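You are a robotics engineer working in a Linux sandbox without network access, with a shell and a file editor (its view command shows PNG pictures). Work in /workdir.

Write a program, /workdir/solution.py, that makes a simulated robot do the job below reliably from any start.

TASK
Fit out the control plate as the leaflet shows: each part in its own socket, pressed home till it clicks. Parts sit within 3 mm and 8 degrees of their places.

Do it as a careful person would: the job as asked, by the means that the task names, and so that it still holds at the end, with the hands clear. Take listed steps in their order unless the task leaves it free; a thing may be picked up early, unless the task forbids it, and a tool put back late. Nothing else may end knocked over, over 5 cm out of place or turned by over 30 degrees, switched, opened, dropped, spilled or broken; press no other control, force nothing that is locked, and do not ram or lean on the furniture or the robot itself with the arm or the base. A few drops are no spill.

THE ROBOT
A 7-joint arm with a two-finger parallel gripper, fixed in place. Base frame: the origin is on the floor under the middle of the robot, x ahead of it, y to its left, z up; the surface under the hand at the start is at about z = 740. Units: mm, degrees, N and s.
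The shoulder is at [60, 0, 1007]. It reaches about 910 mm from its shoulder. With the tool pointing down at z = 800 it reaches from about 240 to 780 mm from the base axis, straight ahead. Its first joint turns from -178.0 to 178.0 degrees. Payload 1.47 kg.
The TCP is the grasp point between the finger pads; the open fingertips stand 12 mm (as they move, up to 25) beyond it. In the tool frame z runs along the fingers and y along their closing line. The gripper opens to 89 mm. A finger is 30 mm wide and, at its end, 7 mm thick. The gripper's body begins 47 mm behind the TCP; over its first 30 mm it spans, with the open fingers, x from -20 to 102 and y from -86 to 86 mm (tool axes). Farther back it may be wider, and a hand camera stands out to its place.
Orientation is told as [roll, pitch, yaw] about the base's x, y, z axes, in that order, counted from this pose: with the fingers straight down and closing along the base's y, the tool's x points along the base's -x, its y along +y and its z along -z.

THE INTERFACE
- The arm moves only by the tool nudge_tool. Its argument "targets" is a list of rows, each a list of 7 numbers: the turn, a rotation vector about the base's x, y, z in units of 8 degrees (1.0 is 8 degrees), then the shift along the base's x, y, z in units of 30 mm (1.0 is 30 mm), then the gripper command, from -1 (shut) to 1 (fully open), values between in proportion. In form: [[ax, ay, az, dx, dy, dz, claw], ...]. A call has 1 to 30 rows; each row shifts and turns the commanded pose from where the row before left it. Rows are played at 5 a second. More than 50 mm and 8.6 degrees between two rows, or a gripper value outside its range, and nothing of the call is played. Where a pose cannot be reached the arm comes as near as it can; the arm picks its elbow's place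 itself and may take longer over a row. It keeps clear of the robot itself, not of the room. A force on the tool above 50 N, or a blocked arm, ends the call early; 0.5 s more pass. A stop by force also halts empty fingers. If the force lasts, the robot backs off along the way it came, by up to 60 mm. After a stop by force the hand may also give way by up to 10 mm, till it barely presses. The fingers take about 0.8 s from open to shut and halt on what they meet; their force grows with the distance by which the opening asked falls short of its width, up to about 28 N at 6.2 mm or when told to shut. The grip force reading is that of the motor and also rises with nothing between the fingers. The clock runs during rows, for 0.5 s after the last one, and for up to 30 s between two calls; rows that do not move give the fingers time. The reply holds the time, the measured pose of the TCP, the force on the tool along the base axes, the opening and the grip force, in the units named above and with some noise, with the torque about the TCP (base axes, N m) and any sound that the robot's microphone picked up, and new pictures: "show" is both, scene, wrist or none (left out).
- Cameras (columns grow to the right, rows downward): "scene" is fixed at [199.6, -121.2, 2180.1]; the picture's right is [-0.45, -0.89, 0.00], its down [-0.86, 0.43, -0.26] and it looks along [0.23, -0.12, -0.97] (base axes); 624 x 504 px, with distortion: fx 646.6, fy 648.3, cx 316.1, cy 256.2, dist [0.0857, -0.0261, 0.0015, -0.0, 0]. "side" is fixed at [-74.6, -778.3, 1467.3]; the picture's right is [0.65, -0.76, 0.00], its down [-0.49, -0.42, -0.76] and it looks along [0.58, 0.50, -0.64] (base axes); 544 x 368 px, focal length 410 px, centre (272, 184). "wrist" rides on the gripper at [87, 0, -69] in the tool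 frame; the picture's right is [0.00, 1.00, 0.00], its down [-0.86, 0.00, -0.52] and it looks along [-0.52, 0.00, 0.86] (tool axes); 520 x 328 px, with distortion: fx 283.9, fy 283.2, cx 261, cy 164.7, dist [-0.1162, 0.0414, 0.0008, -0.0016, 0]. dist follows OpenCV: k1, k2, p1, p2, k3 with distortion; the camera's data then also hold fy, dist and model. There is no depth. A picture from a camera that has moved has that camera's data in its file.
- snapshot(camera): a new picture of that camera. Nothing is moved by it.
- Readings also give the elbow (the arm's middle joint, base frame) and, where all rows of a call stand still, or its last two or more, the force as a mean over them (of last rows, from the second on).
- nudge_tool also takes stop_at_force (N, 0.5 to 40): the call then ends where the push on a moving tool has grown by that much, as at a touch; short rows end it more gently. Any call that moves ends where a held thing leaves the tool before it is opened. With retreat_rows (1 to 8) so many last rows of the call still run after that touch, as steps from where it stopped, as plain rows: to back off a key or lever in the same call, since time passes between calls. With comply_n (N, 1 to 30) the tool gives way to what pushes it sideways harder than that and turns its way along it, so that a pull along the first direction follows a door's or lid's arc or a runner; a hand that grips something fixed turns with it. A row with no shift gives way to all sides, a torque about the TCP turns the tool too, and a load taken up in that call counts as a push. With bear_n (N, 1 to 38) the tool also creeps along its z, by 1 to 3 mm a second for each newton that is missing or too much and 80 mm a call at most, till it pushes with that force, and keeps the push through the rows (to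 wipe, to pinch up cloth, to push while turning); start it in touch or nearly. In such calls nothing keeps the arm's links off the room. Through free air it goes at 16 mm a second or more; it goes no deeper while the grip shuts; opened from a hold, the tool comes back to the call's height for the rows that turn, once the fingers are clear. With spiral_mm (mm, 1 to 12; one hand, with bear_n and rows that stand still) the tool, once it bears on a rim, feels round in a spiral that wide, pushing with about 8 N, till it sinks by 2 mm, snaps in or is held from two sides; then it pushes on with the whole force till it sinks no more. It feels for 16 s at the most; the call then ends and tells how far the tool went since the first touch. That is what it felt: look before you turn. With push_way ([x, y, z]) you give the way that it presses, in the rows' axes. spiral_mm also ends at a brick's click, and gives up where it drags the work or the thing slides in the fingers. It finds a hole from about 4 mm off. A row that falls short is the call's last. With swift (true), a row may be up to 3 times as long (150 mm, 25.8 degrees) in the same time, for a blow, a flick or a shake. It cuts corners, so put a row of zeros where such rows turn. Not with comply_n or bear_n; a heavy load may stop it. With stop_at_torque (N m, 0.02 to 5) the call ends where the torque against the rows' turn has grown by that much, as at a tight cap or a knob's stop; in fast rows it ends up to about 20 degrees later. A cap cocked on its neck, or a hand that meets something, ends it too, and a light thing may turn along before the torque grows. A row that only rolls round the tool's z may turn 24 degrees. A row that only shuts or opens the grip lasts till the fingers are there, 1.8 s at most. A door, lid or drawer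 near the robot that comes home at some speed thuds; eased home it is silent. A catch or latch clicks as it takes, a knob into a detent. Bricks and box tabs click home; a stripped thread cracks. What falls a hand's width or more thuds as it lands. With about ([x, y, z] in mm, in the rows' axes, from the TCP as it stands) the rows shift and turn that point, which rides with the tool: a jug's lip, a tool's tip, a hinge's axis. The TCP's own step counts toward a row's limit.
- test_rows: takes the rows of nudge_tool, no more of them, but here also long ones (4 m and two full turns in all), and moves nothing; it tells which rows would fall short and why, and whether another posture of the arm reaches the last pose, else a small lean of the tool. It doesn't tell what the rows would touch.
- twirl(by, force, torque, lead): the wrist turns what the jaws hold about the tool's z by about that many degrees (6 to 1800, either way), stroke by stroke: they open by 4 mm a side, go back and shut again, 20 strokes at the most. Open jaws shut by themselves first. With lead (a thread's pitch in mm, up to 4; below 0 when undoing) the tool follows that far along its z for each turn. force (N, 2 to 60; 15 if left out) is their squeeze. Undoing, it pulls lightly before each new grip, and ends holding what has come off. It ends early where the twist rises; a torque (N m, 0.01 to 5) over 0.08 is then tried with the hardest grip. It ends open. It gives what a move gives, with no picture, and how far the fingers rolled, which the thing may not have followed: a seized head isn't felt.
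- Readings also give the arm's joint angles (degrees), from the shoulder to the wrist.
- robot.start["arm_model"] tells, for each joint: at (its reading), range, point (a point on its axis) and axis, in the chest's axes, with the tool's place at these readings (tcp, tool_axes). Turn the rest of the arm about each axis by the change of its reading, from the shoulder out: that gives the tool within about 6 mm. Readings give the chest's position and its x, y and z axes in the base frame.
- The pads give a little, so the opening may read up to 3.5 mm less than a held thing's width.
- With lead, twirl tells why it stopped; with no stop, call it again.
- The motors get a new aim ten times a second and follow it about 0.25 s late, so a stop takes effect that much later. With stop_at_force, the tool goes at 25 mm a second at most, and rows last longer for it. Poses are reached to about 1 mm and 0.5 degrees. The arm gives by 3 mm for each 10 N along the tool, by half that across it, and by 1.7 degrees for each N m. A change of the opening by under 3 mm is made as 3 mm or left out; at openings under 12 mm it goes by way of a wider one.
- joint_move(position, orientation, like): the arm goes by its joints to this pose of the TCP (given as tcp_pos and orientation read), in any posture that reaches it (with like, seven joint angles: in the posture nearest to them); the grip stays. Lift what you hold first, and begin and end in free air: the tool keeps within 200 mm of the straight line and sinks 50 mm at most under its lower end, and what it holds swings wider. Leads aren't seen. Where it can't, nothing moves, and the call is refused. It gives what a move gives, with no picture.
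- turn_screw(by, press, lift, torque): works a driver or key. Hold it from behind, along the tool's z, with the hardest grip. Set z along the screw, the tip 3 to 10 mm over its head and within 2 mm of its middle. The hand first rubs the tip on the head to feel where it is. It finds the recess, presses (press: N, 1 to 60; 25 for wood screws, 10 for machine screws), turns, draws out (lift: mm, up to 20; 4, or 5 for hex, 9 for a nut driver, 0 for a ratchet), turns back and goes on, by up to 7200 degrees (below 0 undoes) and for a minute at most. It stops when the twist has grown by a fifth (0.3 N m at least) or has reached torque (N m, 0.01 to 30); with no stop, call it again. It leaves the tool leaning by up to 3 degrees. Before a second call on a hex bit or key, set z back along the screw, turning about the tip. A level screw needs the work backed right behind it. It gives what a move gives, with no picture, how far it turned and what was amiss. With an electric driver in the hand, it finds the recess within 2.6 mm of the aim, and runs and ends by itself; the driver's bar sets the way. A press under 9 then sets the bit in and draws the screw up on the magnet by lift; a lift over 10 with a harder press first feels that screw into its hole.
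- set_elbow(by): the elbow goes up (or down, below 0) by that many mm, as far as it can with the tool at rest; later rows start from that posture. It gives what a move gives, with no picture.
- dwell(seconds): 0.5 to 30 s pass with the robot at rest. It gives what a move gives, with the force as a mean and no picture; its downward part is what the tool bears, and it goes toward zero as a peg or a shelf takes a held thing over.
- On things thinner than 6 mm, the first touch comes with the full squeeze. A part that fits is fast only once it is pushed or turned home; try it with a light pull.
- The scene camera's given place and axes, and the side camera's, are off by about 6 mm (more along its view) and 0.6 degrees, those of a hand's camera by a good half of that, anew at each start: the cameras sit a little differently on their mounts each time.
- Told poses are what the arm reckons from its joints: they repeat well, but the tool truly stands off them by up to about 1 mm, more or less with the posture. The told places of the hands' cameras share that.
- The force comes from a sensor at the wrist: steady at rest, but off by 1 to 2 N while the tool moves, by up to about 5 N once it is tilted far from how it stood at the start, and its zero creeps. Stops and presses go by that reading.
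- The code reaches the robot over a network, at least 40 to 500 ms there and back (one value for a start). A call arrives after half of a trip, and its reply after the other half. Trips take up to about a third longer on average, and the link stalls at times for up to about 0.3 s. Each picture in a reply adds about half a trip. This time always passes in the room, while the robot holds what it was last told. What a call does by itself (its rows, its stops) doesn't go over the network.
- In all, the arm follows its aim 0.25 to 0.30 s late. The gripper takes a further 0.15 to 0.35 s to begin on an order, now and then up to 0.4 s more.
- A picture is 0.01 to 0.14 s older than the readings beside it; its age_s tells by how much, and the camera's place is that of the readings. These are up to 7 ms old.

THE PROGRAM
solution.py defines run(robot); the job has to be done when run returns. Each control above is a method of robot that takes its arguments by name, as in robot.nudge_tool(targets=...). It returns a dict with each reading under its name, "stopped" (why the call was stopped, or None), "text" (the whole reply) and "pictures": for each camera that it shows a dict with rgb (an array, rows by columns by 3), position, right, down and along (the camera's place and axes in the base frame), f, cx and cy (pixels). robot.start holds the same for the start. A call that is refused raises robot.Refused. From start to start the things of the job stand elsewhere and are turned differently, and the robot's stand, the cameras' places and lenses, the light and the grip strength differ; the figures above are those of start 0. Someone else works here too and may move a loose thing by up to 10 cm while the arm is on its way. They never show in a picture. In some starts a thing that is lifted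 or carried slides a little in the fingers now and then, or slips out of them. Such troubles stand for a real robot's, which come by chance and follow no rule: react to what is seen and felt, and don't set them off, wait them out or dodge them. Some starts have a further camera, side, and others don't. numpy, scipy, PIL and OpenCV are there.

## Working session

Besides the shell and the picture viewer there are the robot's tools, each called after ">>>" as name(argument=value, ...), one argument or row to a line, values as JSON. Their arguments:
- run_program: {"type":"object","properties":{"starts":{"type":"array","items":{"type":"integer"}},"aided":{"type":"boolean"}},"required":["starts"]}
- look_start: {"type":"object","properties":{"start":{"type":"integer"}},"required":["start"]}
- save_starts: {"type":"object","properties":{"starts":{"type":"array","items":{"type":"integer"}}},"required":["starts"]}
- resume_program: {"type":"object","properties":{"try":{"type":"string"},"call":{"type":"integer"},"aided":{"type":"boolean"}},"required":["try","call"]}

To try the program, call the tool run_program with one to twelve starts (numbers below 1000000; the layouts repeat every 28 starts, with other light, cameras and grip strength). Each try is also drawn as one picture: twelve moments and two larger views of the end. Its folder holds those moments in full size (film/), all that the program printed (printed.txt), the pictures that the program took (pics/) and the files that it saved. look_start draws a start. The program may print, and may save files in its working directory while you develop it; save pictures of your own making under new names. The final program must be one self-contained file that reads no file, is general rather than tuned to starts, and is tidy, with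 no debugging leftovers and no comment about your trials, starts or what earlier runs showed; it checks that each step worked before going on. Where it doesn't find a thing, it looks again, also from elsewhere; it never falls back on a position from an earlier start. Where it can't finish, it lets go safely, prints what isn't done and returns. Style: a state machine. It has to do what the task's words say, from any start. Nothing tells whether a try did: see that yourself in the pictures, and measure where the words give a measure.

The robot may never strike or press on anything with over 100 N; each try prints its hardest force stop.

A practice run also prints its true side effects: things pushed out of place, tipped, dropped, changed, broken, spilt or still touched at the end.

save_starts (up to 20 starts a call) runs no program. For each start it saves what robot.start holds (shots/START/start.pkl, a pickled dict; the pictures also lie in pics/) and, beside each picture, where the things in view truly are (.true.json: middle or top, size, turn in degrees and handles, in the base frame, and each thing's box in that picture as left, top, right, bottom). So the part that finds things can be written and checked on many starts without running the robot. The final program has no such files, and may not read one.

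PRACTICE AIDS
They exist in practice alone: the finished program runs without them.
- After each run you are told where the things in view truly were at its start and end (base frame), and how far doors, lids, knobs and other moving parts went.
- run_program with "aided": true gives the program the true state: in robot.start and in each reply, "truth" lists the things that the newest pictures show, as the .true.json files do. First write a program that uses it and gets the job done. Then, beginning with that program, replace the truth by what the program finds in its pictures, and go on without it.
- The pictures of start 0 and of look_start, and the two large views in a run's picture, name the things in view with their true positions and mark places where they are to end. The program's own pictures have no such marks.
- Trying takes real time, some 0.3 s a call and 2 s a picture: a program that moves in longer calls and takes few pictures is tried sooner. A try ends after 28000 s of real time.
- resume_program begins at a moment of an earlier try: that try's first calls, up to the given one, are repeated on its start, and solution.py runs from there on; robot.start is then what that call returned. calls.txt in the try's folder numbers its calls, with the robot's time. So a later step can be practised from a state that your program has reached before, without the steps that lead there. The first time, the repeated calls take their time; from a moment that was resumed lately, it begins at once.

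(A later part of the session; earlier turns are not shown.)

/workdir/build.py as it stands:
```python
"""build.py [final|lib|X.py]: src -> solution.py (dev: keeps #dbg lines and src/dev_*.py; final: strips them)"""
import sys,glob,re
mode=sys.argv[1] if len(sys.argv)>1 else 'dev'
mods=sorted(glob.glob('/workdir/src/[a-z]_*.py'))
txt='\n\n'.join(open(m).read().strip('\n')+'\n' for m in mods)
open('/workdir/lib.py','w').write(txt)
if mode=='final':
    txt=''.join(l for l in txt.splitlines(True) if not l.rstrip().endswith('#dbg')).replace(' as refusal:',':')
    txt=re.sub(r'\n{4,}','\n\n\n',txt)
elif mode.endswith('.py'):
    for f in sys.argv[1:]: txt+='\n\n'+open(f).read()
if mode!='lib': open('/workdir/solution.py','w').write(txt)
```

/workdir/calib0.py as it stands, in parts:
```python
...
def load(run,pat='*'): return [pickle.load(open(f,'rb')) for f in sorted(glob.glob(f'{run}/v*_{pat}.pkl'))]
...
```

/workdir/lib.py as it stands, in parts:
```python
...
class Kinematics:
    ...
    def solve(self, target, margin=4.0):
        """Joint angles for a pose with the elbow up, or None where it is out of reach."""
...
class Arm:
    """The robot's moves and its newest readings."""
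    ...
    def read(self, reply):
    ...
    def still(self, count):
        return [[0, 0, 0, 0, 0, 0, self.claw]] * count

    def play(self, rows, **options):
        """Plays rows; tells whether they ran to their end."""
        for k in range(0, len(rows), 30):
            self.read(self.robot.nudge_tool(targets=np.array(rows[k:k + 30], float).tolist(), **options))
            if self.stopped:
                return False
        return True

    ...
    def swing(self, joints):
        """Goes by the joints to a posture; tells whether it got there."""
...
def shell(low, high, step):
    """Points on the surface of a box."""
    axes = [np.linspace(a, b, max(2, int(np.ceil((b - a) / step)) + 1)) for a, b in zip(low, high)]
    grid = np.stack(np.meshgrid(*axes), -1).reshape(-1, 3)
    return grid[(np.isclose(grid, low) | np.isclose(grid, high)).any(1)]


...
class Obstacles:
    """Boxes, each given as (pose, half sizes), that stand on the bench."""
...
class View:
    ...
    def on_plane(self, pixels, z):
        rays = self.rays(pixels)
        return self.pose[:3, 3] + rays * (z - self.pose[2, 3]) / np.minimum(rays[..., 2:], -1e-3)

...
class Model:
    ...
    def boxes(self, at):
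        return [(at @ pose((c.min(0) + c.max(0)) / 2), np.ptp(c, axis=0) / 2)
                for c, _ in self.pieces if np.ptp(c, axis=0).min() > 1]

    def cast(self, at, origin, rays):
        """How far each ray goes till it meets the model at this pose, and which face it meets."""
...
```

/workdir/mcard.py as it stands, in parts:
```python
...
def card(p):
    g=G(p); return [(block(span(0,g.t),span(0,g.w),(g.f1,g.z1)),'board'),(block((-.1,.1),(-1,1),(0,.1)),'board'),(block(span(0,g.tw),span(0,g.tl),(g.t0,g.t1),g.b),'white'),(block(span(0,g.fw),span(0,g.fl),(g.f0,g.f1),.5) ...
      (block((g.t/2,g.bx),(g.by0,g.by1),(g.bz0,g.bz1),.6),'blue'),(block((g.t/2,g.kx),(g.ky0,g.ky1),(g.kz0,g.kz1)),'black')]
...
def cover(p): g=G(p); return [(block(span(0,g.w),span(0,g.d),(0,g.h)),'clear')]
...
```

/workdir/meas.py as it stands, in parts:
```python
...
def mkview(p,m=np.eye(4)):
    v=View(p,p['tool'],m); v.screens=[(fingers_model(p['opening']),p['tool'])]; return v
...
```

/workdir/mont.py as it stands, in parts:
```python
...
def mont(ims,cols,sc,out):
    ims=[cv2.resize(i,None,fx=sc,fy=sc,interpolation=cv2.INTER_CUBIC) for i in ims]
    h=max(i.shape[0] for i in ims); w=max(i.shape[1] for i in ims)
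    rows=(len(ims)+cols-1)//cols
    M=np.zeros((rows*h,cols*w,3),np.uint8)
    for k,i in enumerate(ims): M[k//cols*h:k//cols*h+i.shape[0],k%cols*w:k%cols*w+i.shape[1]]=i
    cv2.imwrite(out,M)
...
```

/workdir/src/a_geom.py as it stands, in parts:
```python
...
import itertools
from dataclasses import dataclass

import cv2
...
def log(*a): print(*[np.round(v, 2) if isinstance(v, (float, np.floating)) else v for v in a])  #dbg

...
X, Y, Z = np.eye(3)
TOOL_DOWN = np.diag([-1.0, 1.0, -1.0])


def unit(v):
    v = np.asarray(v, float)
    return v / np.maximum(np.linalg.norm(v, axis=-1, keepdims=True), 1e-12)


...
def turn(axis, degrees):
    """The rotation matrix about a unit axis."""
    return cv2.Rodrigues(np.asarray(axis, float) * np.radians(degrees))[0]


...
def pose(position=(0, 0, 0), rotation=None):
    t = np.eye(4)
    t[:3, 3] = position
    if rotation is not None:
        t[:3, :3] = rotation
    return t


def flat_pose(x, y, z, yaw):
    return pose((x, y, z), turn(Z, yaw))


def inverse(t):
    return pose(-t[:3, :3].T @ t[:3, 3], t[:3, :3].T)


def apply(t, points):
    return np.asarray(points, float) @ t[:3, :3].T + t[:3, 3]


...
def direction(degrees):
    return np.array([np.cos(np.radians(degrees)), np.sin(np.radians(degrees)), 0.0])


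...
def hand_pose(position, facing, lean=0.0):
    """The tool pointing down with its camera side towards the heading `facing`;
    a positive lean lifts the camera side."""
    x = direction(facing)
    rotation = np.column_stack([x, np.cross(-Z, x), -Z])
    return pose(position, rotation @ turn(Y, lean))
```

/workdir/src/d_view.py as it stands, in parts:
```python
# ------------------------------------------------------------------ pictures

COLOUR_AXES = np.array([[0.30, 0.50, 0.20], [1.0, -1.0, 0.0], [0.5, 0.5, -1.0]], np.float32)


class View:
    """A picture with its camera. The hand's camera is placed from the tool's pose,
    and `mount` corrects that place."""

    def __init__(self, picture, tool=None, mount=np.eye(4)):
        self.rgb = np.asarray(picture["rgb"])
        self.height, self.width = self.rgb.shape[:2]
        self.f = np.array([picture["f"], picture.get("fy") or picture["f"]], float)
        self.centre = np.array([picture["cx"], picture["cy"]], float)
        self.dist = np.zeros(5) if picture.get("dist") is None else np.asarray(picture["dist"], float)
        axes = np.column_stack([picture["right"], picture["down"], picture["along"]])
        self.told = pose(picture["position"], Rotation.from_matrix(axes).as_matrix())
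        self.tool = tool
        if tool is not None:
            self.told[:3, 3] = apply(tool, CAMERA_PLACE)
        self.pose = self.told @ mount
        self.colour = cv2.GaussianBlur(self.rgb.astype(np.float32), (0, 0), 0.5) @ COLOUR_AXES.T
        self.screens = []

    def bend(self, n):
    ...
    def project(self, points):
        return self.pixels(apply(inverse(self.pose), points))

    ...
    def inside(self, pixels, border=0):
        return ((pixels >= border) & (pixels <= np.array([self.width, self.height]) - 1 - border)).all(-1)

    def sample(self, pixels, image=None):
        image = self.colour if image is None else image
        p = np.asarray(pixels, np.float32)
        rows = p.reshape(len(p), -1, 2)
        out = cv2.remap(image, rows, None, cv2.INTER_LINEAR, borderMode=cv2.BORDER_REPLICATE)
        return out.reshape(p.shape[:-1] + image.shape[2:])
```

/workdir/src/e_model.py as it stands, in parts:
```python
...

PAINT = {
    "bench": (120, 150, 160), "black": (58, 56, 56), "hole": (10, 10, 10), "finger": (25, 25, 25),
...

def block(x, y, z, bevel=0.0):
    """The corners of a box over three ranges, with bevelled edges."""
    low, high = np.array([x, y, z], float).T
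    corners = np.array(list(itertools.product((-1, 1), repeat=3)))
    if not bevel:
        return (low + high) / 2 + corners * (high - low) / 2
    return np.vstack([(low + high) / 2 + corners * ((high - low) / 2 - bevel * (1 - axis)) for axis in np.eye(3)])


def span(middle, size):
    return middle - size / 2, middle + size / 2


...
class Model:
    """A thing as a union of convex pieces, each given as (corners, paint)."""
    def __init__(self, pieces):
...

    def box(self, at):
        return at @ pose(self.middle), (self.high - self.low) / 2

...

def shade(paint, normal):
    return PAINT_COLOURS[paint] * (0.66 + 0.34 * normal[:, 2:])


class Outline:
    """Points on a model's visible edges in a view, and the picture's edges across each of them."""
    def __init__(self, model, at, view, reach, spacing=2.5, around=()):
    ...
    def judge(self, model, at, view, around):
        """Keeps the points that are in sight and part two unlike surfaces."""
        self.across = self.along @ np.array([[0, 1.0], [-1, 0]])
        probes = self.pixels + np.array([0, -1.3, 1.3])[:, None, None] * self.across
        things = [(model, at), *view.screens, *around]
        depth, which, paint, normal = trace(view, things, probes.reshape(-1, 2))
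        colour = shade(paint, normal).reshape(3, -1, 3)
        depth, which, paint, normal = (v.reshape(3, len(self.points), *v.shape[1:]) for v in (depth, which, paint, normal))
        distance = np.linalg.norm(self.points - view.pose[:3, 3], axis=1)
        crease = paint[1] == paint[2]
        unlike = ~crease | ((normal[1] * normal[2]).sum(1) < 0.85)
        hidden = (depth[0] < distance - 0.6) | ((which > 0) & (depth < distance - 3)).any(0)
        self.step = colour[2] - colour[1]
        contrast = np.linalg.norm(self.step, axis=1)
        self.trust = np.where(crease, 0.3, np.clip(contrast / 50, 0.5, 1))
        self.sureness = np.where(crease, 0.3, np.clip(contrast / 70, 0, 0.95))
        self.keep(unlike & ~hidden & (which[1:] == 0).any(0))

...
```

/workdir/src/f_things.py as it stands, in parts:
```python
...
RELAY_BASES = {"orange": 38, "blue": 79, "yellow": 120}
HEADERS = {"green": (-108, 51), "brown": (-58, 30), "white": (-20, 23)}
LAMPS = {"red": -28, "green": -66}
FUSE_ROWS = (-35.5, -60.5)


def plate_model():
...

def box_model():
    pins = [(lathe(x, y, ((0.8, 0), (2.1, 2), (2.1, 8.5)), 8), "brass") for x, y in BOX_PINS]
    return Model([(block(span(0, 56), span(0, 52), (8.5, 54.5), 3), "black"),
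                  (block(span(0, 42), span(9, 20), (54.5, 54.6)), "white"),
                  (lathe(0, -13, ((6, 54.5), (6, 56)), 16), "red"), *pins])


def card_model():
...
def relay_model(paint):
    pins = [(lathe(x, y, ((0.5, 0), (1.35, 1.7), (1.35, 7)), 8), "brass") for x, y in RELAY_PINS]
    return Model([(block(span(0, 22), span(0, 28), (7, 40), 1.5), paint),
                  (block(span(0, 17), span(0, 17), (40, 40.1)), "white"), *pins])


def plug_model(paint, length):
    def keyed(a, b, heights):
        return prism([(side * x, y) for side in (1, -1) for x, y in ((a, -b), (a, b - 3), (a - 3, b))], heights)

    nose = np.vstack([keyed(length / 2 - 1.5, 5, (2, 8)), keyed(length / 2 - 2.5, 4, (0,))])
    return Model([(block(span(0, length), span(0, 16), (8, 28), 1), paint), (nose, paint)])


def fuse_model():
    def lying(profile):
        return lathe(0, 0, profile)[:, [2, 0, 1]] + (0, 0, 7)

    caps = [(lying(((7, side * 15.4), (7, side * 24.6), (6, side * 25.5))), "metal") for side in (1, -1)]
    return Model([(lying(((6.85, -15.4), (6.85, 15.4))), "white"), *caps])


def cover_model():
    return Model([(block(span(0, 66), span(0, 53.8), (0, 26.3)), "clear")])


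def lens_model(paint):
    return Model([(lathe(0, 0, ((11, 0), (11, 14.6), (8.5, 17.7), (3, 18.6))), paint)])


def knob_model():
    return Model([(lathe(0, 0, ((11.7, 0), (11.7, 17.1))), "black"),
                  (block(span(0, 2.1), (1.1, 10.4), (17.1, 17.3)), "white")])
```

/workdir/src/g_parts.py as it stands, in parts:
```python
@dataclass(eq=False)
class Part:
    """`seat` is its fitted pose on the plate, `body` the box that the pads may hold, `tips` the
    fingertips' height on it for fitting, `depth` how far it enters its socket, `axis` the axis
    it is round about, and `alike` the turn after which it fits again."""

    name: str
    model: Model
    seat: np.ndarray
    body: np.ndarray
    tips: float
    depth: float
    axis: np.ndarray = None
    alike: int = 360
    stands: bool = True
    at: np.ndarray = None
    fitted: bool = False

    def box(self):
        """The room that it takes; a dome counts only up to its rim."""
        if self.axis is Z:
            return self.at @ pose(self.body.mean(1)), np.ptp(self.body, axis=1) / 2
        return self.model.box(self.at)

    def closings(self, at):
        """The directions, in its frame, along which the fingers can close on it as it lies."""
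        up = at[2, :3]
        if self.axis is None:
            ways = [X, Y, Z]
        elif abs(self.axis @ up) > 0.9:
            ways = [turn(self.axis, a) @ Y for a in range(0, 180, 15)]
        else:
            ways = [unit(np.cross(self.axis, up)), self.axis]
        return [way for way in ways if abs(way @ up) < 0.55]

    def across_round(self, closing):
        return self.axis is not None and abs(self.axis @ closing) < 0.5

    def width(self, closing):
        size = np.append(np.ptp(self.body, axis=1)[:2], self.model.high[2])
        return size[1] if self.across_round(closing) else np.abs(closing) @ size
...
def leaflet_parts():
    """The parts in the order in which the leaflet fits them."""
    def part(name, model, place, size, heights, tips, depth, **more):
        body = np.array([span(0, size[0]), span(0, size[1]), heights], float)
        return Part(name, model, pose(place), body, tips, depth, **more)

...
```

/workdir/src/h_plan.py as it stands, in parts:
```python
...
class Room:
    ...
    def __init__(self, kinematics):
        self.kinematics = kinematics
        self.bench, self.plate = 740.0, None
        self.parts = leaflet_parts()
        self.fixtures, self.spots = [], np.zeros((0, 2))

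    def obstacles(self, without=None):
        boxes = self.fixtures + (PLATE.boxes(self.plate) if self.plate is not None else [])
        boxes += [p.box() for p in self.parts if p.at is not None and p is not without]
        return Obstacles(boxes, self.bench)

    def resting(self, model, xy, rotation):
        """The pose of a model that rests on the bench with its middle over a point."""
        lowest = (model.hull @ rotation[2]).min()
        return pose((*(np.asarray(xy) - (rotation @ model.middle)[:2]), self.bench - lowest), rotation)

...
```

```bash
cd /workdir && python3 - <<'E'
s=open('src/e_model.py').read()
a=s.index('PAINT = {'); b=s.index('def block(')
s=s[:a]+s[b:]
s=s.replace('''def shade(paint, normal):
    return PAINT_COLOURS[paint] * (0.66 + 0.34 * normal[:, 2:])


''','')
s=s.replace("colour = shade(paint, normal).reshape(3, -1, 3)","colour = (PAINT_COLOURS[paint] * shade(paint, normal[:, 2])[:, None]).reshape(3, -1, 3)")
s=s.replace('''    def box(self, at):''','''    @functools.cached_property
    def skin(self):
        """Points on the outer surface: their places, normals, paints and the areas they stand for."""
        random, found = np.random.default_rng(0), []
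        hulls = [ConvexHull(corners) for corners, _ in self.pieces]
        total = sum(hull.area for hull in hulls)
        for hull, (corners, paint) in zip(hulls, self.pieces):
            count = int(14 + 460 * hull.area / total) * (3 if paint == "white" and hull.volume < 60 else 1)
            a, b, c = corners[hull.simplices].transpose(1, 0, 2)
            areas = np.cumsum(np.linalg.norm(np.cross(b - a, c - a), axis=1))
            k = np.searchsorted(areas, (np.arange(count) + 0.5) / count * areas[-1])
            share = random.dirichlet(np.ones(3), count)
            points, normals = np.einsum("ij,jik->ik", share, [a[k], b[k], c[k]]), hull.equations[k, :3]
            probes = np.column_stack([points + 0.04 * normals, np.ones(count)])
            bare = np.all([(probes @ other.equations.T).max(1) > 0 for other in hulls], axis=0)
            found.append(np.column_stack([points, normals, np.tile((PAINTS.index(paint), hull.area / count), (count, 1))])[bare])
        found = np.vstack(found)
        return found[:, :3], found[:, 3:6], found[:, 6].astype(int), found[:, 7]

    def box(self, at):''')
open('src/e_model.py','w').write(s)

s=open('src/d_view.py').read()
s=s.replace('''# ------------------------------------------------------------------ pictures

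COLOUR_AXES = np.array([[0.30, 0.50, 0.20], [1.0, -1.0, 0.0], [0.5, 0.5, -1.0]], np.float32)
''','''# ------------------------------------------------------------------ colours and pictures
# Each picture is balanced so that the bench has the colour below; the paints are those of upward faces.

PAINT = {
    "bench": (120, 150, 160), "black": (48, 47, 44), "hole": (10, 10, 10), "finger": (20, 20, 20),
    "steel": (178, 177, 168), "grey": (150, 148, 148), "white": (236, 238, 231), "ivory": (228, 226, 208),
    "metal": (178, 183, 181), "clear": (164, 180, 181), "board": (45, 110, 58), "blue": (52, 90, 175),
    "orange": (238, 150, 55), "yellow": (238, 216, 74), "green": (84, 186, 100), "brown": (128, 77, 52),
    "red": (205, 42, 33), "lamp green": (40, 155, 67), "brass": (180, 150, 75),
}
PAINTS = list(PAINT)
PAINT_RGB = np.array(list(PAINT.values()), float)
COLOUR_AXES = np.array([[0.30, 0.50, 0.20], [1.0, -1.0, 0.0], [0.5, 0.5, -1.0]], np.float32)
PAINT_COLOURS = PAINT_RGB @ COLOUR_AXES.T


def tone(rgb):
    """Colours as a logarithmic brightness and two tints that shadows hardly change."""
    mean = rgb.mean(-1, keepdims=True)
    return np.concatenate([np.log(mean + 15), rgb @ COLOUR_AXES[1:].T / (mean + 25)], -1).astype(np.float32)


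PAINT_TONES = tone(PAINT_RGB)


def shade(paint, upward):
    """How bright a face is, against one that looks straight up."""
    side = 0.38 + 0.28 * PAINT_RGB.mean(1)[paint] / 255
    return side + (1 - side) * np.maximum(upward, 0)


def likeness(seen, paint, darkest, brightest):
    """From 0 to 1: how well tones agree with a paint that is lit between two shades."""
    level, tint = PAINT_RGB.mean(1)[paint], PAINT_TONES[paint, 1:]
    strength, hue = np.linalg.norm(tint, axis=-1), unit(tint)
    off = seen[..., 1:3] - tint
    slack = 0.04 + 2.5 / (level + 10)
    misfit = ((off * hue).sum(-1) / (slack + 0.25 * strength)) ** 2
    misfit += ((off[..., 0] * hue[..., 1] - off[..., 1] * hue[..., 0]) / (slack + 0.12 * strength)) ** 2
    beyond = np.maximum(np.log(level * darkest + 15) - seen[..., 0], seen[..., 0] - np.log(level * brightest + 15))
    misfit += (np.maximum(beyond, 0) / (0.08 + 12 / (level + 10))) ** 2
    return 1 / (1 + (misfit / 3) ** 2)


def bench_likeness(seen):
    misfit = ((seen[..., 1:3] - PAINT_TONES[0, 1:]) ** 2).sum(-1) / 0.05 ** 2
    level = seen[..., 0] - PAINT_TONES[0, 0]
    misfit += (np.maximum(level - 0.1, 0) / 0.08) ** 2 + (np.minimum(level + 0.7, 0) / 0.15) ** 2
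    return 1 / (1 + (misfit / 3) ** 2)
''')
s=s.replace('''    def __init__(self, picture, tool=None, mount=np.eye(4)):''','''    def __init__(self, picture, tool=None, mount=np.eye(4), bench=None):''')
s=s.replace('''    and `mount` corrects that place."""''','''    and `mount` corrects that place. `bench` is the bench's colour in an earlier picture."""''')
s=s.replace('''        self.colour = cv2.GaussianBlur(self.rgb.astype(np.float32), (0, 0), 0.5) @ COLOUR_AXES.T
        self.screens = []
''','''        smooth = cv2.GaussianBlur(self.rgb.astype(np.float32), (0, 0), 0.5)
        self.bench = self.bench_colour(smooth, bench)
        balanced = (smooth * (PAINT_RGB[0] / self.bench)).astype(np.float32)
        self.colour = balanced @ COLOUR_AXES.T
        glare = np.clip((smooth.min(2, keepdims=True) - 225) / 20, 0, 1)
        self.tone = tone(cv2.GaussianBlur(np.minimum(balanced, 250) * (1 - glare) + 245 * glare, (0, 0), 0.6))
        self.screens = []

    def bench_colour(self, image, guess):
        colours = image[::3, ::3].reshape(-1, 3)
        if guess is None:
            ahead = self.project([(x, y, NOMINAL_BENCH) for x in range(280, 760, 8) for y in range(-500, 500, 8)])
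            colours = self.sample(ahead[self.inside(ahead)], image)
            cyan = -tone(colours)[:, 1:].sum(1)
            guess = np.median(colours[(cyan > np.percentile(cyan, 60)) & (cyan < np.percentile(cyan, 90))], axis=0)
        for _ in range(2):
            seen = tone(colours * (PAINT_RGB[0] / guess))
            alike = (np.abs(seen - PAINT_TONES[0]) < (0.5, 0.045, 0.045)).all(1)
            if alike.mean() > 0.06:
                guess = np.percentile(colours[alike], 58, axis=0)
        return guess
''')
open('src/d_view.py','w').write(s)
s=open('src/a_geom.py').read()
s=s.replace("TOOL_DOWN = np.diag([-1.0, 1.0, -1.0])\n","TOOL_DOWN = np.diag([-1.0, 1.0, -1.0])\nNOMINAL_BENCH = 740.0\n")
open('src/a_geom.py','w').write(s)

s=open('src/f_things.py').read()
s=s.replace('''def box_model():''','''def block_model():
    """The white block that holds the card."""
    pockets = [(block(span(-14, 11), span(y, length), (12, 12.05)), "grey") for y, length in ((55, 21), (0, 28), (-55, 28))]
    return Model([(block(span(0, 96), span(0, 148), (0, 12)), "ivory"), *pockets])


def cradle_model():
    return Model([(block(span(0, 68), span(0, 76), (0, 8)), "ivory")])


def box_model():''')
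s=s.replace("(3, 18.6))), paint)])",'(3, 18.6))), paint.replace("green", "lamp green"))])')
open('src/f_things.py','w').write(s)
E
cat > /tmp/t.py <<'E'
from meas import *
ims=[]
for run in ('runs/008_start1','runs/008_start25'):
    P=[p for p in load(run) if p['tag'] in('flame_card','plug_block')]
    t=[t for p in P for t in p['truth'] if t['name']=='plug block'][0]; B=flat_pose(*t['centre'][:2],752.5,t['yaw'])
    g=np.stack(np.meshgrid(np.arange(-80,80,.5),np.arange(-55,55,.5)),-1); g=np.dstack([g[...,1],g[...,0],0*g[...,0]])
    for p in P[:3]:
        v=mkview(p); im=v.sample(v.project(apply(B,g)),v.rgb)[:,:,::-1].copy(); ims.append(im)
mont(ims,3,1,'/tmp/m.png')
E
python3 build.py lib; python3 -c "exec(open('/tmp/t.py').read())"
```

```text
(no output)
```

View /tmp/m.png

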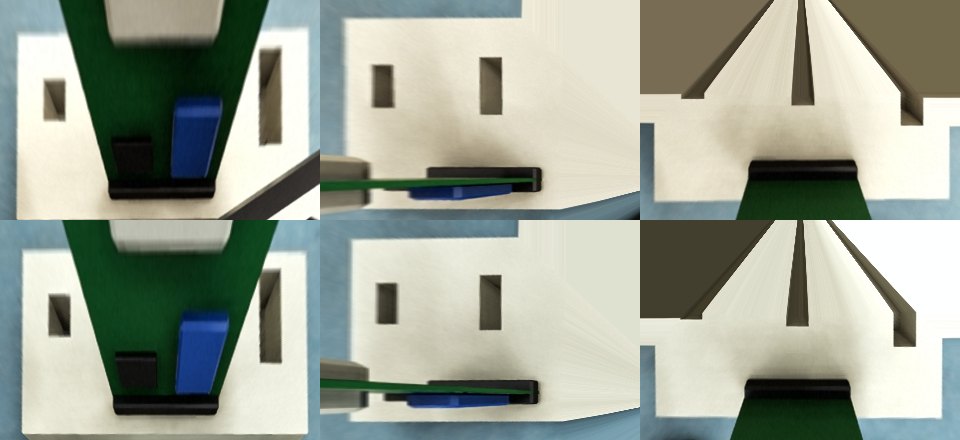

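```bash
cd /workdir && python3 - <<'E'
s=open('src/f_things.py').read()
a=s.index('def block_model'); b=s.index('def cradle_model')
s=s[:a]+'''def block_model():
    """The white block with the card standing in it."""
    pockets = [(block(span(-12, 11), span(y, length), (12, 12.05)), "black") for y, length in ((55, 49), (0, 28), (-55, 21))]
    card = [(corners + CARD_IN_BLOCK, paint) for corners, paint in card_model().pieces[:5]]
    return Model([(block(span(0, 96), span(0, 148), (0, 12)), "ivory"), *pockets, *card])


'''+s[b:]
s=s.replace("FUSE_ROWS = (-35.5, -60.5)\n","FUSE_ROWS = (-35.5, -60.5)\nCARD_IN_BLOCK = np.array([33.0, 0.0, 5.0])\n")
open('src/f_things.py','w').write(s)
s=open('src/g_parts.py').read()
a=s.index('    def closings(self')
s='''@dataclass(eq=False)
class Thing:
    """`alike` is the turn about its upright axis after which it looks the same, `axis` the axis
    it is round about, `lies` how it is usually put out, and `at` its pose as last seen."""

    name: str
    model: Model
    alike: int = 360
    axis: np.ndarray = None
    lies: np.ndarray = field(default_factory=lambda: np.eye(3))
    at: np.ndarray = None

    def box(self):
        """The room that a holder takes."""
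        return self.model.boxes(self.at)[0]

    def rests(self):
        """All the ways in which it can come to lie."""
        if self.axis is X:
            return [np.eye(3)]
        sides = [turn(Y, -90)] + [turn(Y, 90), turn(X, 90), turn(X, -90)] * (self.axis is None)
        return [np.eye(3), *sides, turn(X, 180)]


@dataclass(eq=False, kw_only=True)
class Part(Thing):
    """`seat` is its fitted pose on the plate, `body` the box that the pads may hold, `tips` the
    fingertips' height on it for fitting, and `depth` how far above its seat it meets the socket."""

    seat: np.ndarray
    body: np.ndarray
    tips: float
    depth: float
    stands: bool = True
    fitted: bool = False

    def box(self):
        """The room that it takes; a dome counts only up to its rim."""
        if self.axis is Z:
            return self.at @ pose(self.body.mean(1)), np.ptp(self.body, axis=1) / 2
        return self.model.box(self.at)

'''+s[a:]
a=s.index('        return Part(name')
s=s[:a]+'''        return Part(name, model, seat=pose(place), body=body, tips=tips, depth=depth, **more)

    parts = [part("control box", box_model(), (-58, 46, 13), (56, 52), (10, 54), 28, 8.5),
             part("flame card", card_model(), (-1, 46, 13.7), (12, 28), (37, 49.6), 36, 7.5, stands=False)]
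    parts += [part(f"{paint} relay", relay_model(paint), (x, 46, 16.6), (22, 28), (8, 40), 20, 7, lies=turn(Y, -90))
              for paint, x in RELAY_BASES.items()]
    parts += [part(f"{paint} plug", plug_model(paint, length), (x, -50, 12.5), (length, 16), (8, 28), 13, 8,
                   lies=turn(X, 90)) for paint, (x, length) in HEADERS.items()]
    parts += [part(f"fuse {k + 1}", fuse_model(), (39, y, 22.2), (51, 14), (0, 14), 4, 6.5, axis=X, alike=180)
              for k, y in enumerate(FUSE_ROWS)]
    parts += [part("fuse cover", cover_model(), (39, -48, 14), (66, 53.8), (0, 26.3), 10, 22.5, alike=180)]
    parts += [part(f"{paint} lens", lens_model(paint), (94, y, 17.6), (22, 22), (0, 15), 5, 7.2, axis=Z, alike=30)
              for paint, y in LAMPS.items()]
    return parts + [part("timer knob", knob_model(), (125, -47, 20), (23.4, 23.4), (0, 17), 5, 9, axis=Z)]


PLATE = plate_model()
'''
open('src/g_parts.py','w').write(s)
s=open('src/a_geom.py').read()
s=s.replace("import dataclass\n","import dataclass, field\n")
open('src/a_geom.py','w').write(s)
s=open('src/h_plan.py').read()
s=s.replace('''        self.bench, self.plate = 740.0, None
        self.parts = leaflet_parts()
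''','''        self.bench, self.plate = NOMINAL_BENCH, None
        self.parts = leaflet_parts()
        self.holders = [Thing("plug block", block_model()), Thing("fuse cradle", cradle_model(), alike=180)]
''')
s=s.replace('''        boxes = self.fixtures + (PLATE.boxes(self.plate) if self.plate is not None else [])
        boxes += [p.box() for p in self.parts if p.at is not None and p is not without]
        return Obstacles(boxes, self.bench)
''','''        boxes = [thing.box() for thing in self.known(without)]
        return Obstacles(self.fixtures + PLATE.boxes(self.plate) + boxes, self.bench)

    def known(self, without=None):
        return [thing for thing in self.holders + self.parts if thing.at is not None and thing is not without]
''')
open('src/h_plan.py','w').write(s)
E
cat > src/i_find.py <<'E'
# ------------------------------------------------------------------ finding things in pictures

def silhouettes(view, boxes, grow=0.0):
    """The pixels that boxes cover."""
    mask = np.zeros((view.height, view.width), np.uint8)
    for at, halves in boxes:
        local = apply(inverse(view.pose) @ at, shell(-halves - grow, halves + grow, 45))
        local = local[(local[:, 2] > 5) & (np.hypot(local[:, 0], local[:, 1]) < 3 * local[:, 2])]
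        if len(local) > 2:
            cv2.fillConvexPoly(mask, cv2.convexHull(view.pixels(local).round().astype(np.int32)), 1)
    return mask > 0


class Sight:
    """A view in which things are sought by their colours. The fingers, and the boxes given, hide part of it."""

    def __init__(self, view, hiding=()):
        self.view, self.layers = view, {}
        hidden = silhouettes(view, hiding, 1.5)
        for model, at in view.screens:
            for corners, _ in model.pieces:
                outline = cv2.convexHull(view.project(apply(at, corners)).round().astype(np.int32))
                cv2.fillConvexPoly(hidden.view(np.uint8), outline, 1)
        self.shown = 1 - cv2.dilate(hidden.astype(np.float32), np.ones((3, 3)))
        self.bench = bench_likeness(view.tone)
        self.stack = np.dstack([view.tone, self.bench]).astype(np.float32)

    def layer(self, paint):
        """How much more each pixel looks like a paint than like the bench."""
        if paint not in self.layers:
            darkest = 0.9 if PAINTS[paint] == "clear" else 0.8 * shade(paint, 0)
            self.layers[paint] = (likeness(self.view.tone, paint, darkest, 1.2) - self.bench) * self.shown
        return self.layers[paint]

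    def blobs(self, model, bench):
        """Patches that have a model's colours and about its size: (pixel, area, place on the bench)."""
        _, _, paints, areas = model.skin
        shares = np.bincount(paints, areas) / areas.sum()
        own = np.max([self.layer(paint) for paint in np.flatnonzero(shares > 0.03)], axis=0) > 0.3
        main = self.layer(shares.argmax()) > 0.3
        if PAINTS[shares.argmax()] == "clear":
            own |= self.layer(PAINTS.index("white")) > 0.3
        own = cv2.morphologyEx(own.astype(np.uint8), cv2.MORPH_CLOSE, np.ones((3, 3)))
        own = cv2.morphologyEx(own, cv2.MORPH_OPEN, np.ones((3, 3)))
        count, labels, stats, centres = cv2.connectedComponentsWithStats(own, connectivity=4)
        size = np.sort(model.high - model.low)
        places = self.view.on_plane(centres, bench + size[0] / 2)
        local = apply(inverse(self.view.pose), places)
        area = stats[:, 4] * local[:, 2] ** 3 / np.linalg.norm(local, axis=1) / self.view.f.prod()
        good = (area > 0.25 * size[0] * size[1]) & (area < 2.4 * size[1] * size[2]) & (np.arange(count) > 0)
        good &= np.bincount(labels[main], minlength=count) > 0.15 * stats[:, 4]
        return [(centres[k], stats[k, 4], places[k]) for k in np.flatnonzero(good)]

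    def spread(self, model, poses):
        """For each pose and point of the skin: its pixel, its shade, the area it shows with,
        and how much it differs from the bench."""
        points, normals, paints, areas = model.skin
        relative = inverse(self.view.pose) @ poses
        local = points @ relative[:, :3, :3].transpose(0, 2, 1) + relative[:, None, :3, 3]
        facing = -(normals @ relative[:, :3, :3].transpose(0, 2, 1) * local).sum(2)
        shown = areas * np.maximum(facing, 0) * self.view.f.prod() / np.maximum(local[..., 2], 20) ** 3
        light = shade(paints, poses[:, 2, :3] @ normals.T)
        differs = np.where((paints == PAINTS.index("clear")) & (light < 0.85), 0.15, 1.0)
        return self.view.pixels(local), light, shown, differs

    def agreement(self, model, pixels, light, shown, differs, blob_area=0):
        """From 0 to 1: how well the picture's colours bear out each pose."""
        seen, paints = self.view.sample(pixels, self.stack), model.skin[2]
        visible = self.view.sample(pixels, self.shown) * self.view.inside(pixels)
        alike = likeness(seen, paints, 0.8 * light ** 1.6, np.minimum(1.35 * light, 1.2))
        if paints[0] == PAINTS.index("clear"):
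            alike = np.maximum(alike, 0.8 * likeness(seen, PAINTS.index("white"), 0.8, 1.2))
        gain = (shown * visible * differs * (alike - 0.7 * seen[..., 3])).sum(1)
        return gain / np.maximum((shown * differs * (0.3 + 0.7 * visible)).sum(1), blob_area + 1e-6)

    def score(self, model, poses):
        return self.agreement(model, *self.spread(model, np.array(poses)))

    def poses_on(self, thing, blob, rests, room, step=10):
        """The poses in which a thing may make a blob, with their scores, the best first."""
        centre, area, place = blob
        poses = np.array([room.resting(thing.model, place[:2], turn(Z, yaw) @ rest) for rest in rests
                          for yaw in range(0, thing.alike if rest[2, 2] > 0.9 else 360, step)])
        pixels, light, shown, differs = self.spread(thing.model, poses)
        weights = (shown * differs)[..., None]
        offset = centre - (pixels * weights).sum(1) / weights.sum(1)
        nudges = 0.06 * np.sqrt(area) * np.array([(0, 0), (1, 1), (1, -1), (-1, 1), (-1, -1)])
        scores = np.array([self.agreement(thing.model, pixels + (offset + n)[:, None], light, shown, differs, area)
                           for n in nudges])
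        for at, shift in zip(poses, offset + nudges[scores.argmax(0)]):
            middle = apply(at, thing.model.middle)
            at[:3, 3] += self.view.on_plane(self.view.project(middle) + shift, middle[2]) - middle
        return [(scores[:, k].max(), poses[k]) for k in np.argsort(-scores.max(0))]


class Chart:
    """The bench from above, pieced together from views."""

    CELL = 5.0

    def __init__(self, sights, bench):
        self.sights, self.bench = sights, bench
        self.cells = np.stack(np.meshgrid(np.arange(120, 1100, self.CELL), np.arange(-950, 950, self.CELL),
                                          indexing="ij"), -1)
        seen, shown = self.gather(0)
        votes = (shown & (seen[..., 3] > 0.5)).sum(0)
        self.clear = cv2.morphologyEx((votes > 0).astype(np.uint8), cv2.MORPH_OPEN, np.ones((3, 3)))
        self.clear = cv2.morphologyEx(self.clear, cv2.MORPH_CLOSE, np.ones((3, 3)))
        self.watched = np.any([s for s, sight in zip(shown, sights) if sight.view.tool is not None], axis=0)
        _, labels, stats, _ = cv2.connectedComponentsWithStats(self.clear, connectivity=4)
        rows, columns = np.nonzero(labels == 1 + stats[1:, 4].argmax())
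        corners = cv2.boxPoints(cv2.minAreaRect(np.column_stack([columns, rows]).astype(np.float32)))
        self.top = cv2.fillConvexPoly(np.zeros_like(self.clear), corners.round().astype(np.int32), 1)
        self.on_top = cv2.distanceTransform(np.pad(self.top, 1), cv2.DIST_L2, 3)[1:-1, 1:-1] * self.CELL
        self.tall = np.zeros_like(self.clear)

    def gather(self, height):
        """What each view shows of the cells at a height over the bench, and whether it shows them."""
        points = np.dstack([self.cells, np.full(self.cells.shape[:2], self.bench + height)])
        seen, shown = [], []
        for sight in self.sights:
            local = apply(inverse(sight.view.pose), points)
            pixels = sight.view.pixels(local)
            seen.append(sight.view.sample(pixels, sight.stack))
            shown.append(sight.view.inside(pixels) & (local[..., 2] > 0) & (sight.view.sample(pixels, sight.shown) > 0.9))
        return np.array(seen), np.array(shown)

    def holds(self, place):
        """Whether a place is on the bench and not under something tall."""
        cell = tuple(np.round((place[:2] - self.cells[0, 0]) / self.CELL).astype(int))
        return all(0 <= k < n for k, n in zip(cell, self.top.shape)) and self.top[cell] and not self.tall[cell]

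    def plate_poses(self):
        """Where the plate, with bare bench around it, matches the views best."""
        seen, shown = self.gather(16)
        weights = shown * np.array([0.15 if s.view.tool is None else 1 for s in self.sights])[:, None, None]
        picture = (seen[..., :3] * weights[..., None]).sum(0) / (weights.sum(0)[..., None] + 1e-6) * (1, 3, 3)
        picture = cv2.GaussianBlur(picture.astype(np.float32), (0, 0), 1)
        grid = np.stack(np.meshgrid(*[np.arange(-38, 39) * self.CELL] * 2, [-1e5], indexing="ij"), -1)[:, :, 0]
        found = []
        for yaw in range(0, 360, 5):
            at = flat_pose(0, 0, 0, yaw)
            face = PLATE.cast(at, 1e5 * Z, unit(grid.reshape(-1, 3)))[1].reshape(grid.shape[:2])
            pattern = PAINT_TONES[np.where(face < 0, 0, PLATE.paints[face])] * np.float32((1, 3, 3))
            mask = (np.abs(grid @ at[:3, :2]) < (158, 103)).all(2).astype(np.float32)
            misfit = cv2.matchTemplate(picture, cv2.GaussianBlur(pattern, (0, 0), 1), cv2.TM_SQDIFF, mask=mask) / mask.sum()
            misfit[self.on_top[38:-38, 38:-38] < 70] = np.inf
            row, column = np.unravel_index(misfit.argmin(), misfit.shape)
            found.append((misfit[row, column], flat_pose(*self.cells[row + 38, column + 38], self.bench, yaw)))
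        return [at for _, at in sorted(found, key=lambda item: item[0])]

    def tall_boxes(self, boxes):
        """Boxes around all that covers the bench besides the given boxes: the leaflet, the bins."""
        blocked = (self.on_top > 10) & self.watched & (self.clear == 0)
        for at, halves in boxes:
            blocked &= (np.abs((self.cells - at[:2, 3]) @ at[:2, :2]) > halves[:2] + 14).any(2)
        core = cv2.morphologyEx(blocked.astype(np.uint8), cv2.MORPH_OPEN, np.ones((15, 15)))
        blocked = cv2.morphologyEx(blocked.astype(np.uint8), cv2.MORPH_OPEN, np.ones((6, 6)), anchor=(2, 2))
        self.tall = blocked & cv2.dilate(core, np.ones((15, 15)))
        found = []
        for row in range(0, len(self.tall) - 2, 3):
            edges = np.flatnonzero(np.diff(self.tall[row:row + 3].max(0), prepend=0, append=0))
            for a, b in edges.reshape(-1, 2):
                middle = (self.cells[row, a] + self.cells[row + 2, b - 1]) / 2
                found.append((pose((*middle, self.bench + 135)), np.array([1.5 * self.CELL, (b - a) * self.CELL / 2, 135])))
        return found

    def spots(self):
        """Places on the bare bench, well away from its edges."""
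        return self.cells[::3, ::3][((self.on_top > 60) & (self.clear > 0))[::3, ::3]]


def sightings(thing, sights, room, chart):
    """Where the views may show a thing lying as usual: (score, pose), the best first."""
    found = []
    for sight in sights:
        for blob in sight.blobs(thing.model, room.bench):
            if chart.holds(blob[2]):
                score, at = sight.poses_on(thing, blob, [thing.lies], room)[0]
                found.append((max(score, 0), blob[1] * max(score, 0) ** 3, at, apply(at, thing.model.middle)))
    groups = []
    for score, detail, at, middle in sorted(found, key=lambda item: -item[1]):
        group = next((g for g in groups if np.linalg.norm(g[2] - middle) < 25), None)
        if group is None:
            groups.append(([score], at, middle))
        else:
            group[0].append(score)
    scored = [(max(scores) + 0.1 * min(sum(scores) - max(scores), 1.5), at) for scores, at, _ in groups]
    return sorted(scored, key=lambda item: -item[0])


def assign(things, sights, room, chart, least=0.33):
    """Gives the things the best sightings that no other thing has."""
    options = [(score, thing, at) for thing in things for score, at in sightings(thing, sights, room, chart)]
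    for score, thing, at in sorted(options, key=lambda item: -item[0]):
        middle = apply(at, thing.model.middle)
        if thing.at is None and score > least and not any(
                (np.abs(apply(inverse(box), middle)[:2]) < halves[:2] + 6).all() and abs(middle[2] - box[2, 3]) < 40
                and np.linalg.norm(middle - box[:3, 3]) < 1.5 * halves.max() for box, halves in (t.box() for t in room.known())):
            thing.at = at
            thing.score = score  #dbg
E
cat > x6.py <<'E'
def run(robot):
    a=Arm(robot); n=0
    for k,(az,r,lean) in enumerate(((-66,580,33),(-22,580,33),(22,580,33),(66,580,33),(30,390,20),(-30,390,20))):
        T=hand_pose(a.kinematics.shoulder*(1,1,0)+r*direction(az)+1100*Z,az,lean)
        if not a.swing(a.kinematics.solve(T)): log('no swing',k)
        a.play(a.still(2),show='both' if k in(0,3) else 'wrist')
        for c,p in a.pictures.items():
            pickle.dump(dict(p,tool=a.tool if c=='wrist' else None,opening=a.opening,tag=c,truth=a.reply.get('truth')),open(f'v{n:03d}_{c}.pkl','wb')); n+=1
E
python3 build.py x6.py; python3 -c "import lib"
```

```text
(no output)
```

>>> run_program(
  starts=[2,10,16,23],
  aided=true,
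)

```text
start 2: the program ran to its end; ended at 25 s after 12 calls; force stops 0; side effects: none; picture: runs/011_start2/film.png
truly, at the start (base frame, mm): control plate middle [403.0, -191.0, 762.0], turned -8.0 degrees; control box middle [656.0, -47.0, 767.0], turned 54.0 degrees; orange relay middle [572.0, -36.0, 751.0], turned -15.0 degrees; blue relay middle [628.0, -143.0, 751.0], turned -135.0 degrees; yellow relay middle [549.0, -500.0, 751.0], turned -55.0 degrees; flame card middle [563.0, 88.0, 770.0], turned -87.0 degrees; green terminal plug middle [504.0, -35.0, 748.0], turned -16.0 degrees; brown terminal plug middle [692.0, 57.0, 748.0], turned 165.0 degrees; white terminal plug middle [685.0, 209.0, 748.0], turned -39.0 degrees; ceramic fuse middle [431.0, -505.0, 747.0], turned -36.0 degrees; ceramic fuse middle [679.0, -248.0, 747.0], turned -172.0 degrees; fuse cover middle [354.0, -376.0, 753.0], turned -138.0 degrees; red lamp lens middle [717.0, -502.0, 749.0], turned -32.0 degrees; green lamp lens middle [624.0, -246.0, 749.0], turned 98.0 degrees; timer knob middle [414.0, 218.0, 749.0], turned 128.0 degrees; fuse cradle middle [560.0, -395.0, 744.0], turned -90.0 degrees
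truly, at the end (base frame, mm): control plate middle [403.0, -191.0, 762.0], turned -8.0 degrees; control box middle [656.0, -47.0, 767.0], turned 54.0 degrees; orange relay middle [572.0, -36.0, 751.0], turned -15.0 degrees; blue relay middle [628.0, -143.0, 751.0], turned -135.0 degrees; yellow relay middle [549.0, -500.0, 751.0], turned -55.0 degrees; flame card middle [563.0, 88.0, 770.0], turned -87.0 degrees; green terminal plug middle [504.0, -35.0, 748.0], turned -16.0 degrees; brown terminal plug middle [692.0, 57.0, 748.0], turned 165.0 degrees; white terminal plug middle [685.0, 209.0, 748.0], turned -39.0 degrees; ceramic fuse middle [431.0, -505.0, 747.0], turned -36.0 degrees; ceramic fuse middle [679.0, -248.0, 747.0], turned -172.0 degrees; fuse cover middle [354.0, -376.0, 753.0], turned -138.0 degrees; red lamp lens middle [717.0, -502.0, 749.0], turned -32.0 degrees; green lamp lens middle [624.0, -246.0, 749.0], turned 98.0 degrees; timer knob middle [414.0, 218.0, 749.0], turned 128.0 degrees; fuse cradle middle [560.0, -395.0, 744.0], turned -90.0 degrees

start 10: the program ran to its end; ended at 24 s after 12 calls; force stops 0; side effects: none; picture: runs/011_start10/film.png
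truly, at the start (base frame, mm): control plate middle [540.0, -190.0, 762.0], turned -90.0 degrees; control box middle [661.0, 21.0, 767.0], turned -7.0 degrees; orange relay middle [682.0, -133.0, 751.0], turned 100.0 degrees; blue relay middle [399.0, -342.0, 751.0], turned -145.0 degrees; yellow relay middle [474.0, -420.0, 751.0], turned 45.0 degrees; flame card middle [535.0, 92.0, 770.0], turned -90.0 degrees; green terminal plug middle [311.0, -112.0, 748.0], turned -113.0 degrees; brown terminal plug middle [725.0, 103.0, 748.0], turned -61.0 degrees; white terminal plug middle [450.0, 33.0, 748.0], turned -22.0 degrees; ceramic fuse middle [368.0, -182.0, 747.0], turned -132.0 degrees; ceramic fuse middle [464.0, -487.0, 747.0], turned -45.0 degrees; fuse cover middle [355.0, -552.0, 753.0], turned -97.0 degrees; red lamp lens middle [690.0, -252.0, 749.0], turned 148.0 degrees; green lamp lens middle [421.0, -110.0, 749.0], turned -125.0 degrees; timer knob middle [390.0, 109.0, 749.0], turned 105.0 degrees; fuse cradle middle [560.0, -395.0, 744.0], turned -90.0 degrees
truly, at the end (base frame, mm): control plate middle [540.0, -190.0, 762.0], turned -90.0 degrees; control box middle [661.0, 21.0, 767.0], turned -7.0 degrees; orange relay middle [682.0, -133.0, 751.0], turned 100.0 degrees; blue relay middle [399.0, -342.0, 751.0], turned -145.0 degrees; yellow relay middle [474.0, -420.0, 751.0], turned 45.0 degrees; flame card middle [535.0, 92.0, 770.0], turned -90.0 degrees; green terminal plug middle [311.0, -112.0, 748.0], turned -113.0 degrees; brown terminal plug middle [725.0, 103.0, 748.0], turned -61.0 degrees; white terminal plug middle [450.0, 33.0, 748.0], turned -22.0 degrees; ceramic fuse middle [368.0, -182.0, 747.0], turned -132.0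 degrees; ceramic fuse middle [464.0, -487.0, 747.0], turned -45.0 degrees; fuse cover middle [355.0, -552.0, 753.0], turned -97.0 degrees; red lamp lens middle [690.0, -252.0, 749.0], turned 148.0 degrees; green lamp lens middle [421.0, -110.0, 749.0], turned -125.0 degrees; timer knob middle [390.0, 109.0, 749.0], turned 105.0 degrees; fuse cradle middle [560.0, -395.0, 744.0], turned -90.0 degrees

start 16: the program ran to its end; ended at 29 s after 12 calls; force stops 0; side effects: none; picture: runs/011_start16/film.png
truly, at the start (base frame, mm): control plate middle [590.0, -90.0, 762.0], turned -90.0 degrees; control box middle [542.0, 119.0, 767.0], turned 44.0 degrees; orange relay middle [513.0, -446.0, 751.0], turned 171.0 degrees; blue relay middle [452.0, -43.0, 751.0], turned -49.0 degrees; yellow relay middle [667.0, -511.0, 751.0], turned 64.0 degrees; flame card middle [602.0, 205.0, 770.0], turned -84.0 degrees; green terminal plug middle [419.0, 311.0, 748.0], turned 82.0 degrees; brown terminal plug middle [445.0, 169.0, 748.0], turned -81.0 degrees; white terminal plug middle [355.0, 162.0, 748.0], turned -59.0 degrees; ceramic fuse middle [624.0, -277.0, 747.0], turned 4.0 degrees; ceramic fuse middle [451.0, -311.0, 747.0], turned 109.0 degrees; fuse cover middle [691.0, -374.0, 753.0], turned 111.0 degrees; red lamp lens middle [709.0, -170.0, 749.0], turned 176.0 degrees; green lamp lens middle [428.0, 90.0, 749.0], turned 150.0 degrees; timer knob middle [658.0, 327.0, 749.0], turned 86.0 degrees; fuse cradle middle [585.0, -346.0, 744.0], turned -81.0 degrees
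truly, at the end (base frame, mm): control plate middle [590.0, -90.0, 762.0], turned -90.0 degrees; control box middle [542.0, 119.0, 767.0], turned 44.0 degrees; orange relay middle [513.0, -446.0, 751.0], turned 171.0 degrees; blue relay middle [452.0, -43.0, 751.0], turned -49.0 degrees; yellow relay middle [667.0, -511.0, 751.0], turned 64.0 degrees; flame card middle [602.0, 205.0, 770.0], turned -84.0 degrees; green terminal plug middle [419.0, 311.0, 748.0], turned 82.0 degrees; brown terminal plug middle [445.0, 169.0, 748.0], turned -81.0 degrees; white terminal plug middle [355.0, 162.0, 748.0], turned -59.0 degrees; ceramic fuse middle [624.0, -277.0, 747.0], turned 4.0 degrees; ceramic fuse middle [451.0, -311.0, 747.0], turned 109.0 degrees; fuse cover middle [691.0, -374.0, 753.0], turned 111.0 degrees; red lamp lens middle [709.0, -170.0, 749.0], turned 176.0 degrees; green lamp lens middle [428.0, 90.0, 749.0], turned 150.0 degrees; timer knob middle [658.0, 327.0, 749.0], turned 86.0 degrees; fuse cradle middle [585.0, -346.0, 744.0], turned -81.0 degrees

start 23: the program ran to its end; ended at 23 s after 12 calls; force stops 0; side effects: none; picture: runs/011_start23/film.png
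truly, at the start (base frame, mm): control plate middle [534.0, -198.0, 762.0], turned -87.0 degrees; control box middle [684.0, -14.0, 767.0], turned 81.0 degrees; orange relay middle [690.0, -505.0, 751.0], turned 134.0 degrees; blue relay middle [352.0, -278.0, 751.0], turned -12.0 degrees; yellow relay middle [674.0, -244.0, 751.0], turned -104.0 degrees; flame card middle [534.0, 80.0, 770.0], turned -92.0 degrees; green terminal plug middle [440.0, 219.0, 748.0], turned 76.0 degrees; brown terminal plug middle [389.0, -121.0, 748.0], turned 166.0 degrees; white terminal plug middle [732.0, 62.0, 748.0], turned -99.0 degrees; ceramic fuse middle [296.0, -501.0, 747.0], turned 45.0 degrees; ceramic fuse middle [312.0, -357.0, 747.0], turned -36.0 degrees; fuse cover middle [509.0, -512.0, 753.0], turned 57.0 degrees; red lamp lens middle [404.0, -593.0, 749.0], turned 13.0 degrees; green lamp lens middle [492.0, -6.0, 749.0], turned 174.0 degrees; timer knob middle [327.0, -3.0, 749.0], turned 30.0 degrees; fuse cradle middle [560.0, -395.0, 744.0], turned -90.0 degrees
truly, at the end (base frame, mm): control plate middle [534.0, -198.0, 762.0], turned -87.0 degrees; control box middle [684.0, -14.0, 767.0], turned 81.0 degrees; orange relay middle [690.0, -505.0, 751.0], turned 134.0 degrees; blue relay middle [352.0, -278.0, 751.0], turned -12.0 degrees; yellow relay middle [674.0, -244.0, 751.0], turned -104.0 degrees; flame card middle [534.0, 80.0, 770.0], turned -92.0 degrees; green terminal plug middle [440.0, 219.0, 748.0], turned 76.0 degrees; brown terminal plug middle [389.0, -121.0, 748.0], turned 166.0 degrees; white terminal plug middle [732.0, 62.0, 748.0], turned -99.0 degrees; ceramic fuse middle [296.0, -501.0, 747.0], turned 45.0 degrees; ceramic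 fuse middle [312.0, -357.0, 747.0], turned -36.0 degrees; fuse cover middle [509.0, -512.0, 753.0], turned 57.0 degrees; red lamp lens middle [404.0, -593.0, 749.0], turned 13.0 degrees; green lamp lens middle [492.0, -6.0, 749.0], turned 174.0 degrees; timer knob middle [327.0, -3.0, 749.0], turned 30.0 degrees; fuse cradle middle [560.0, -395.0, 744.0], turned -90.0 degrees
```

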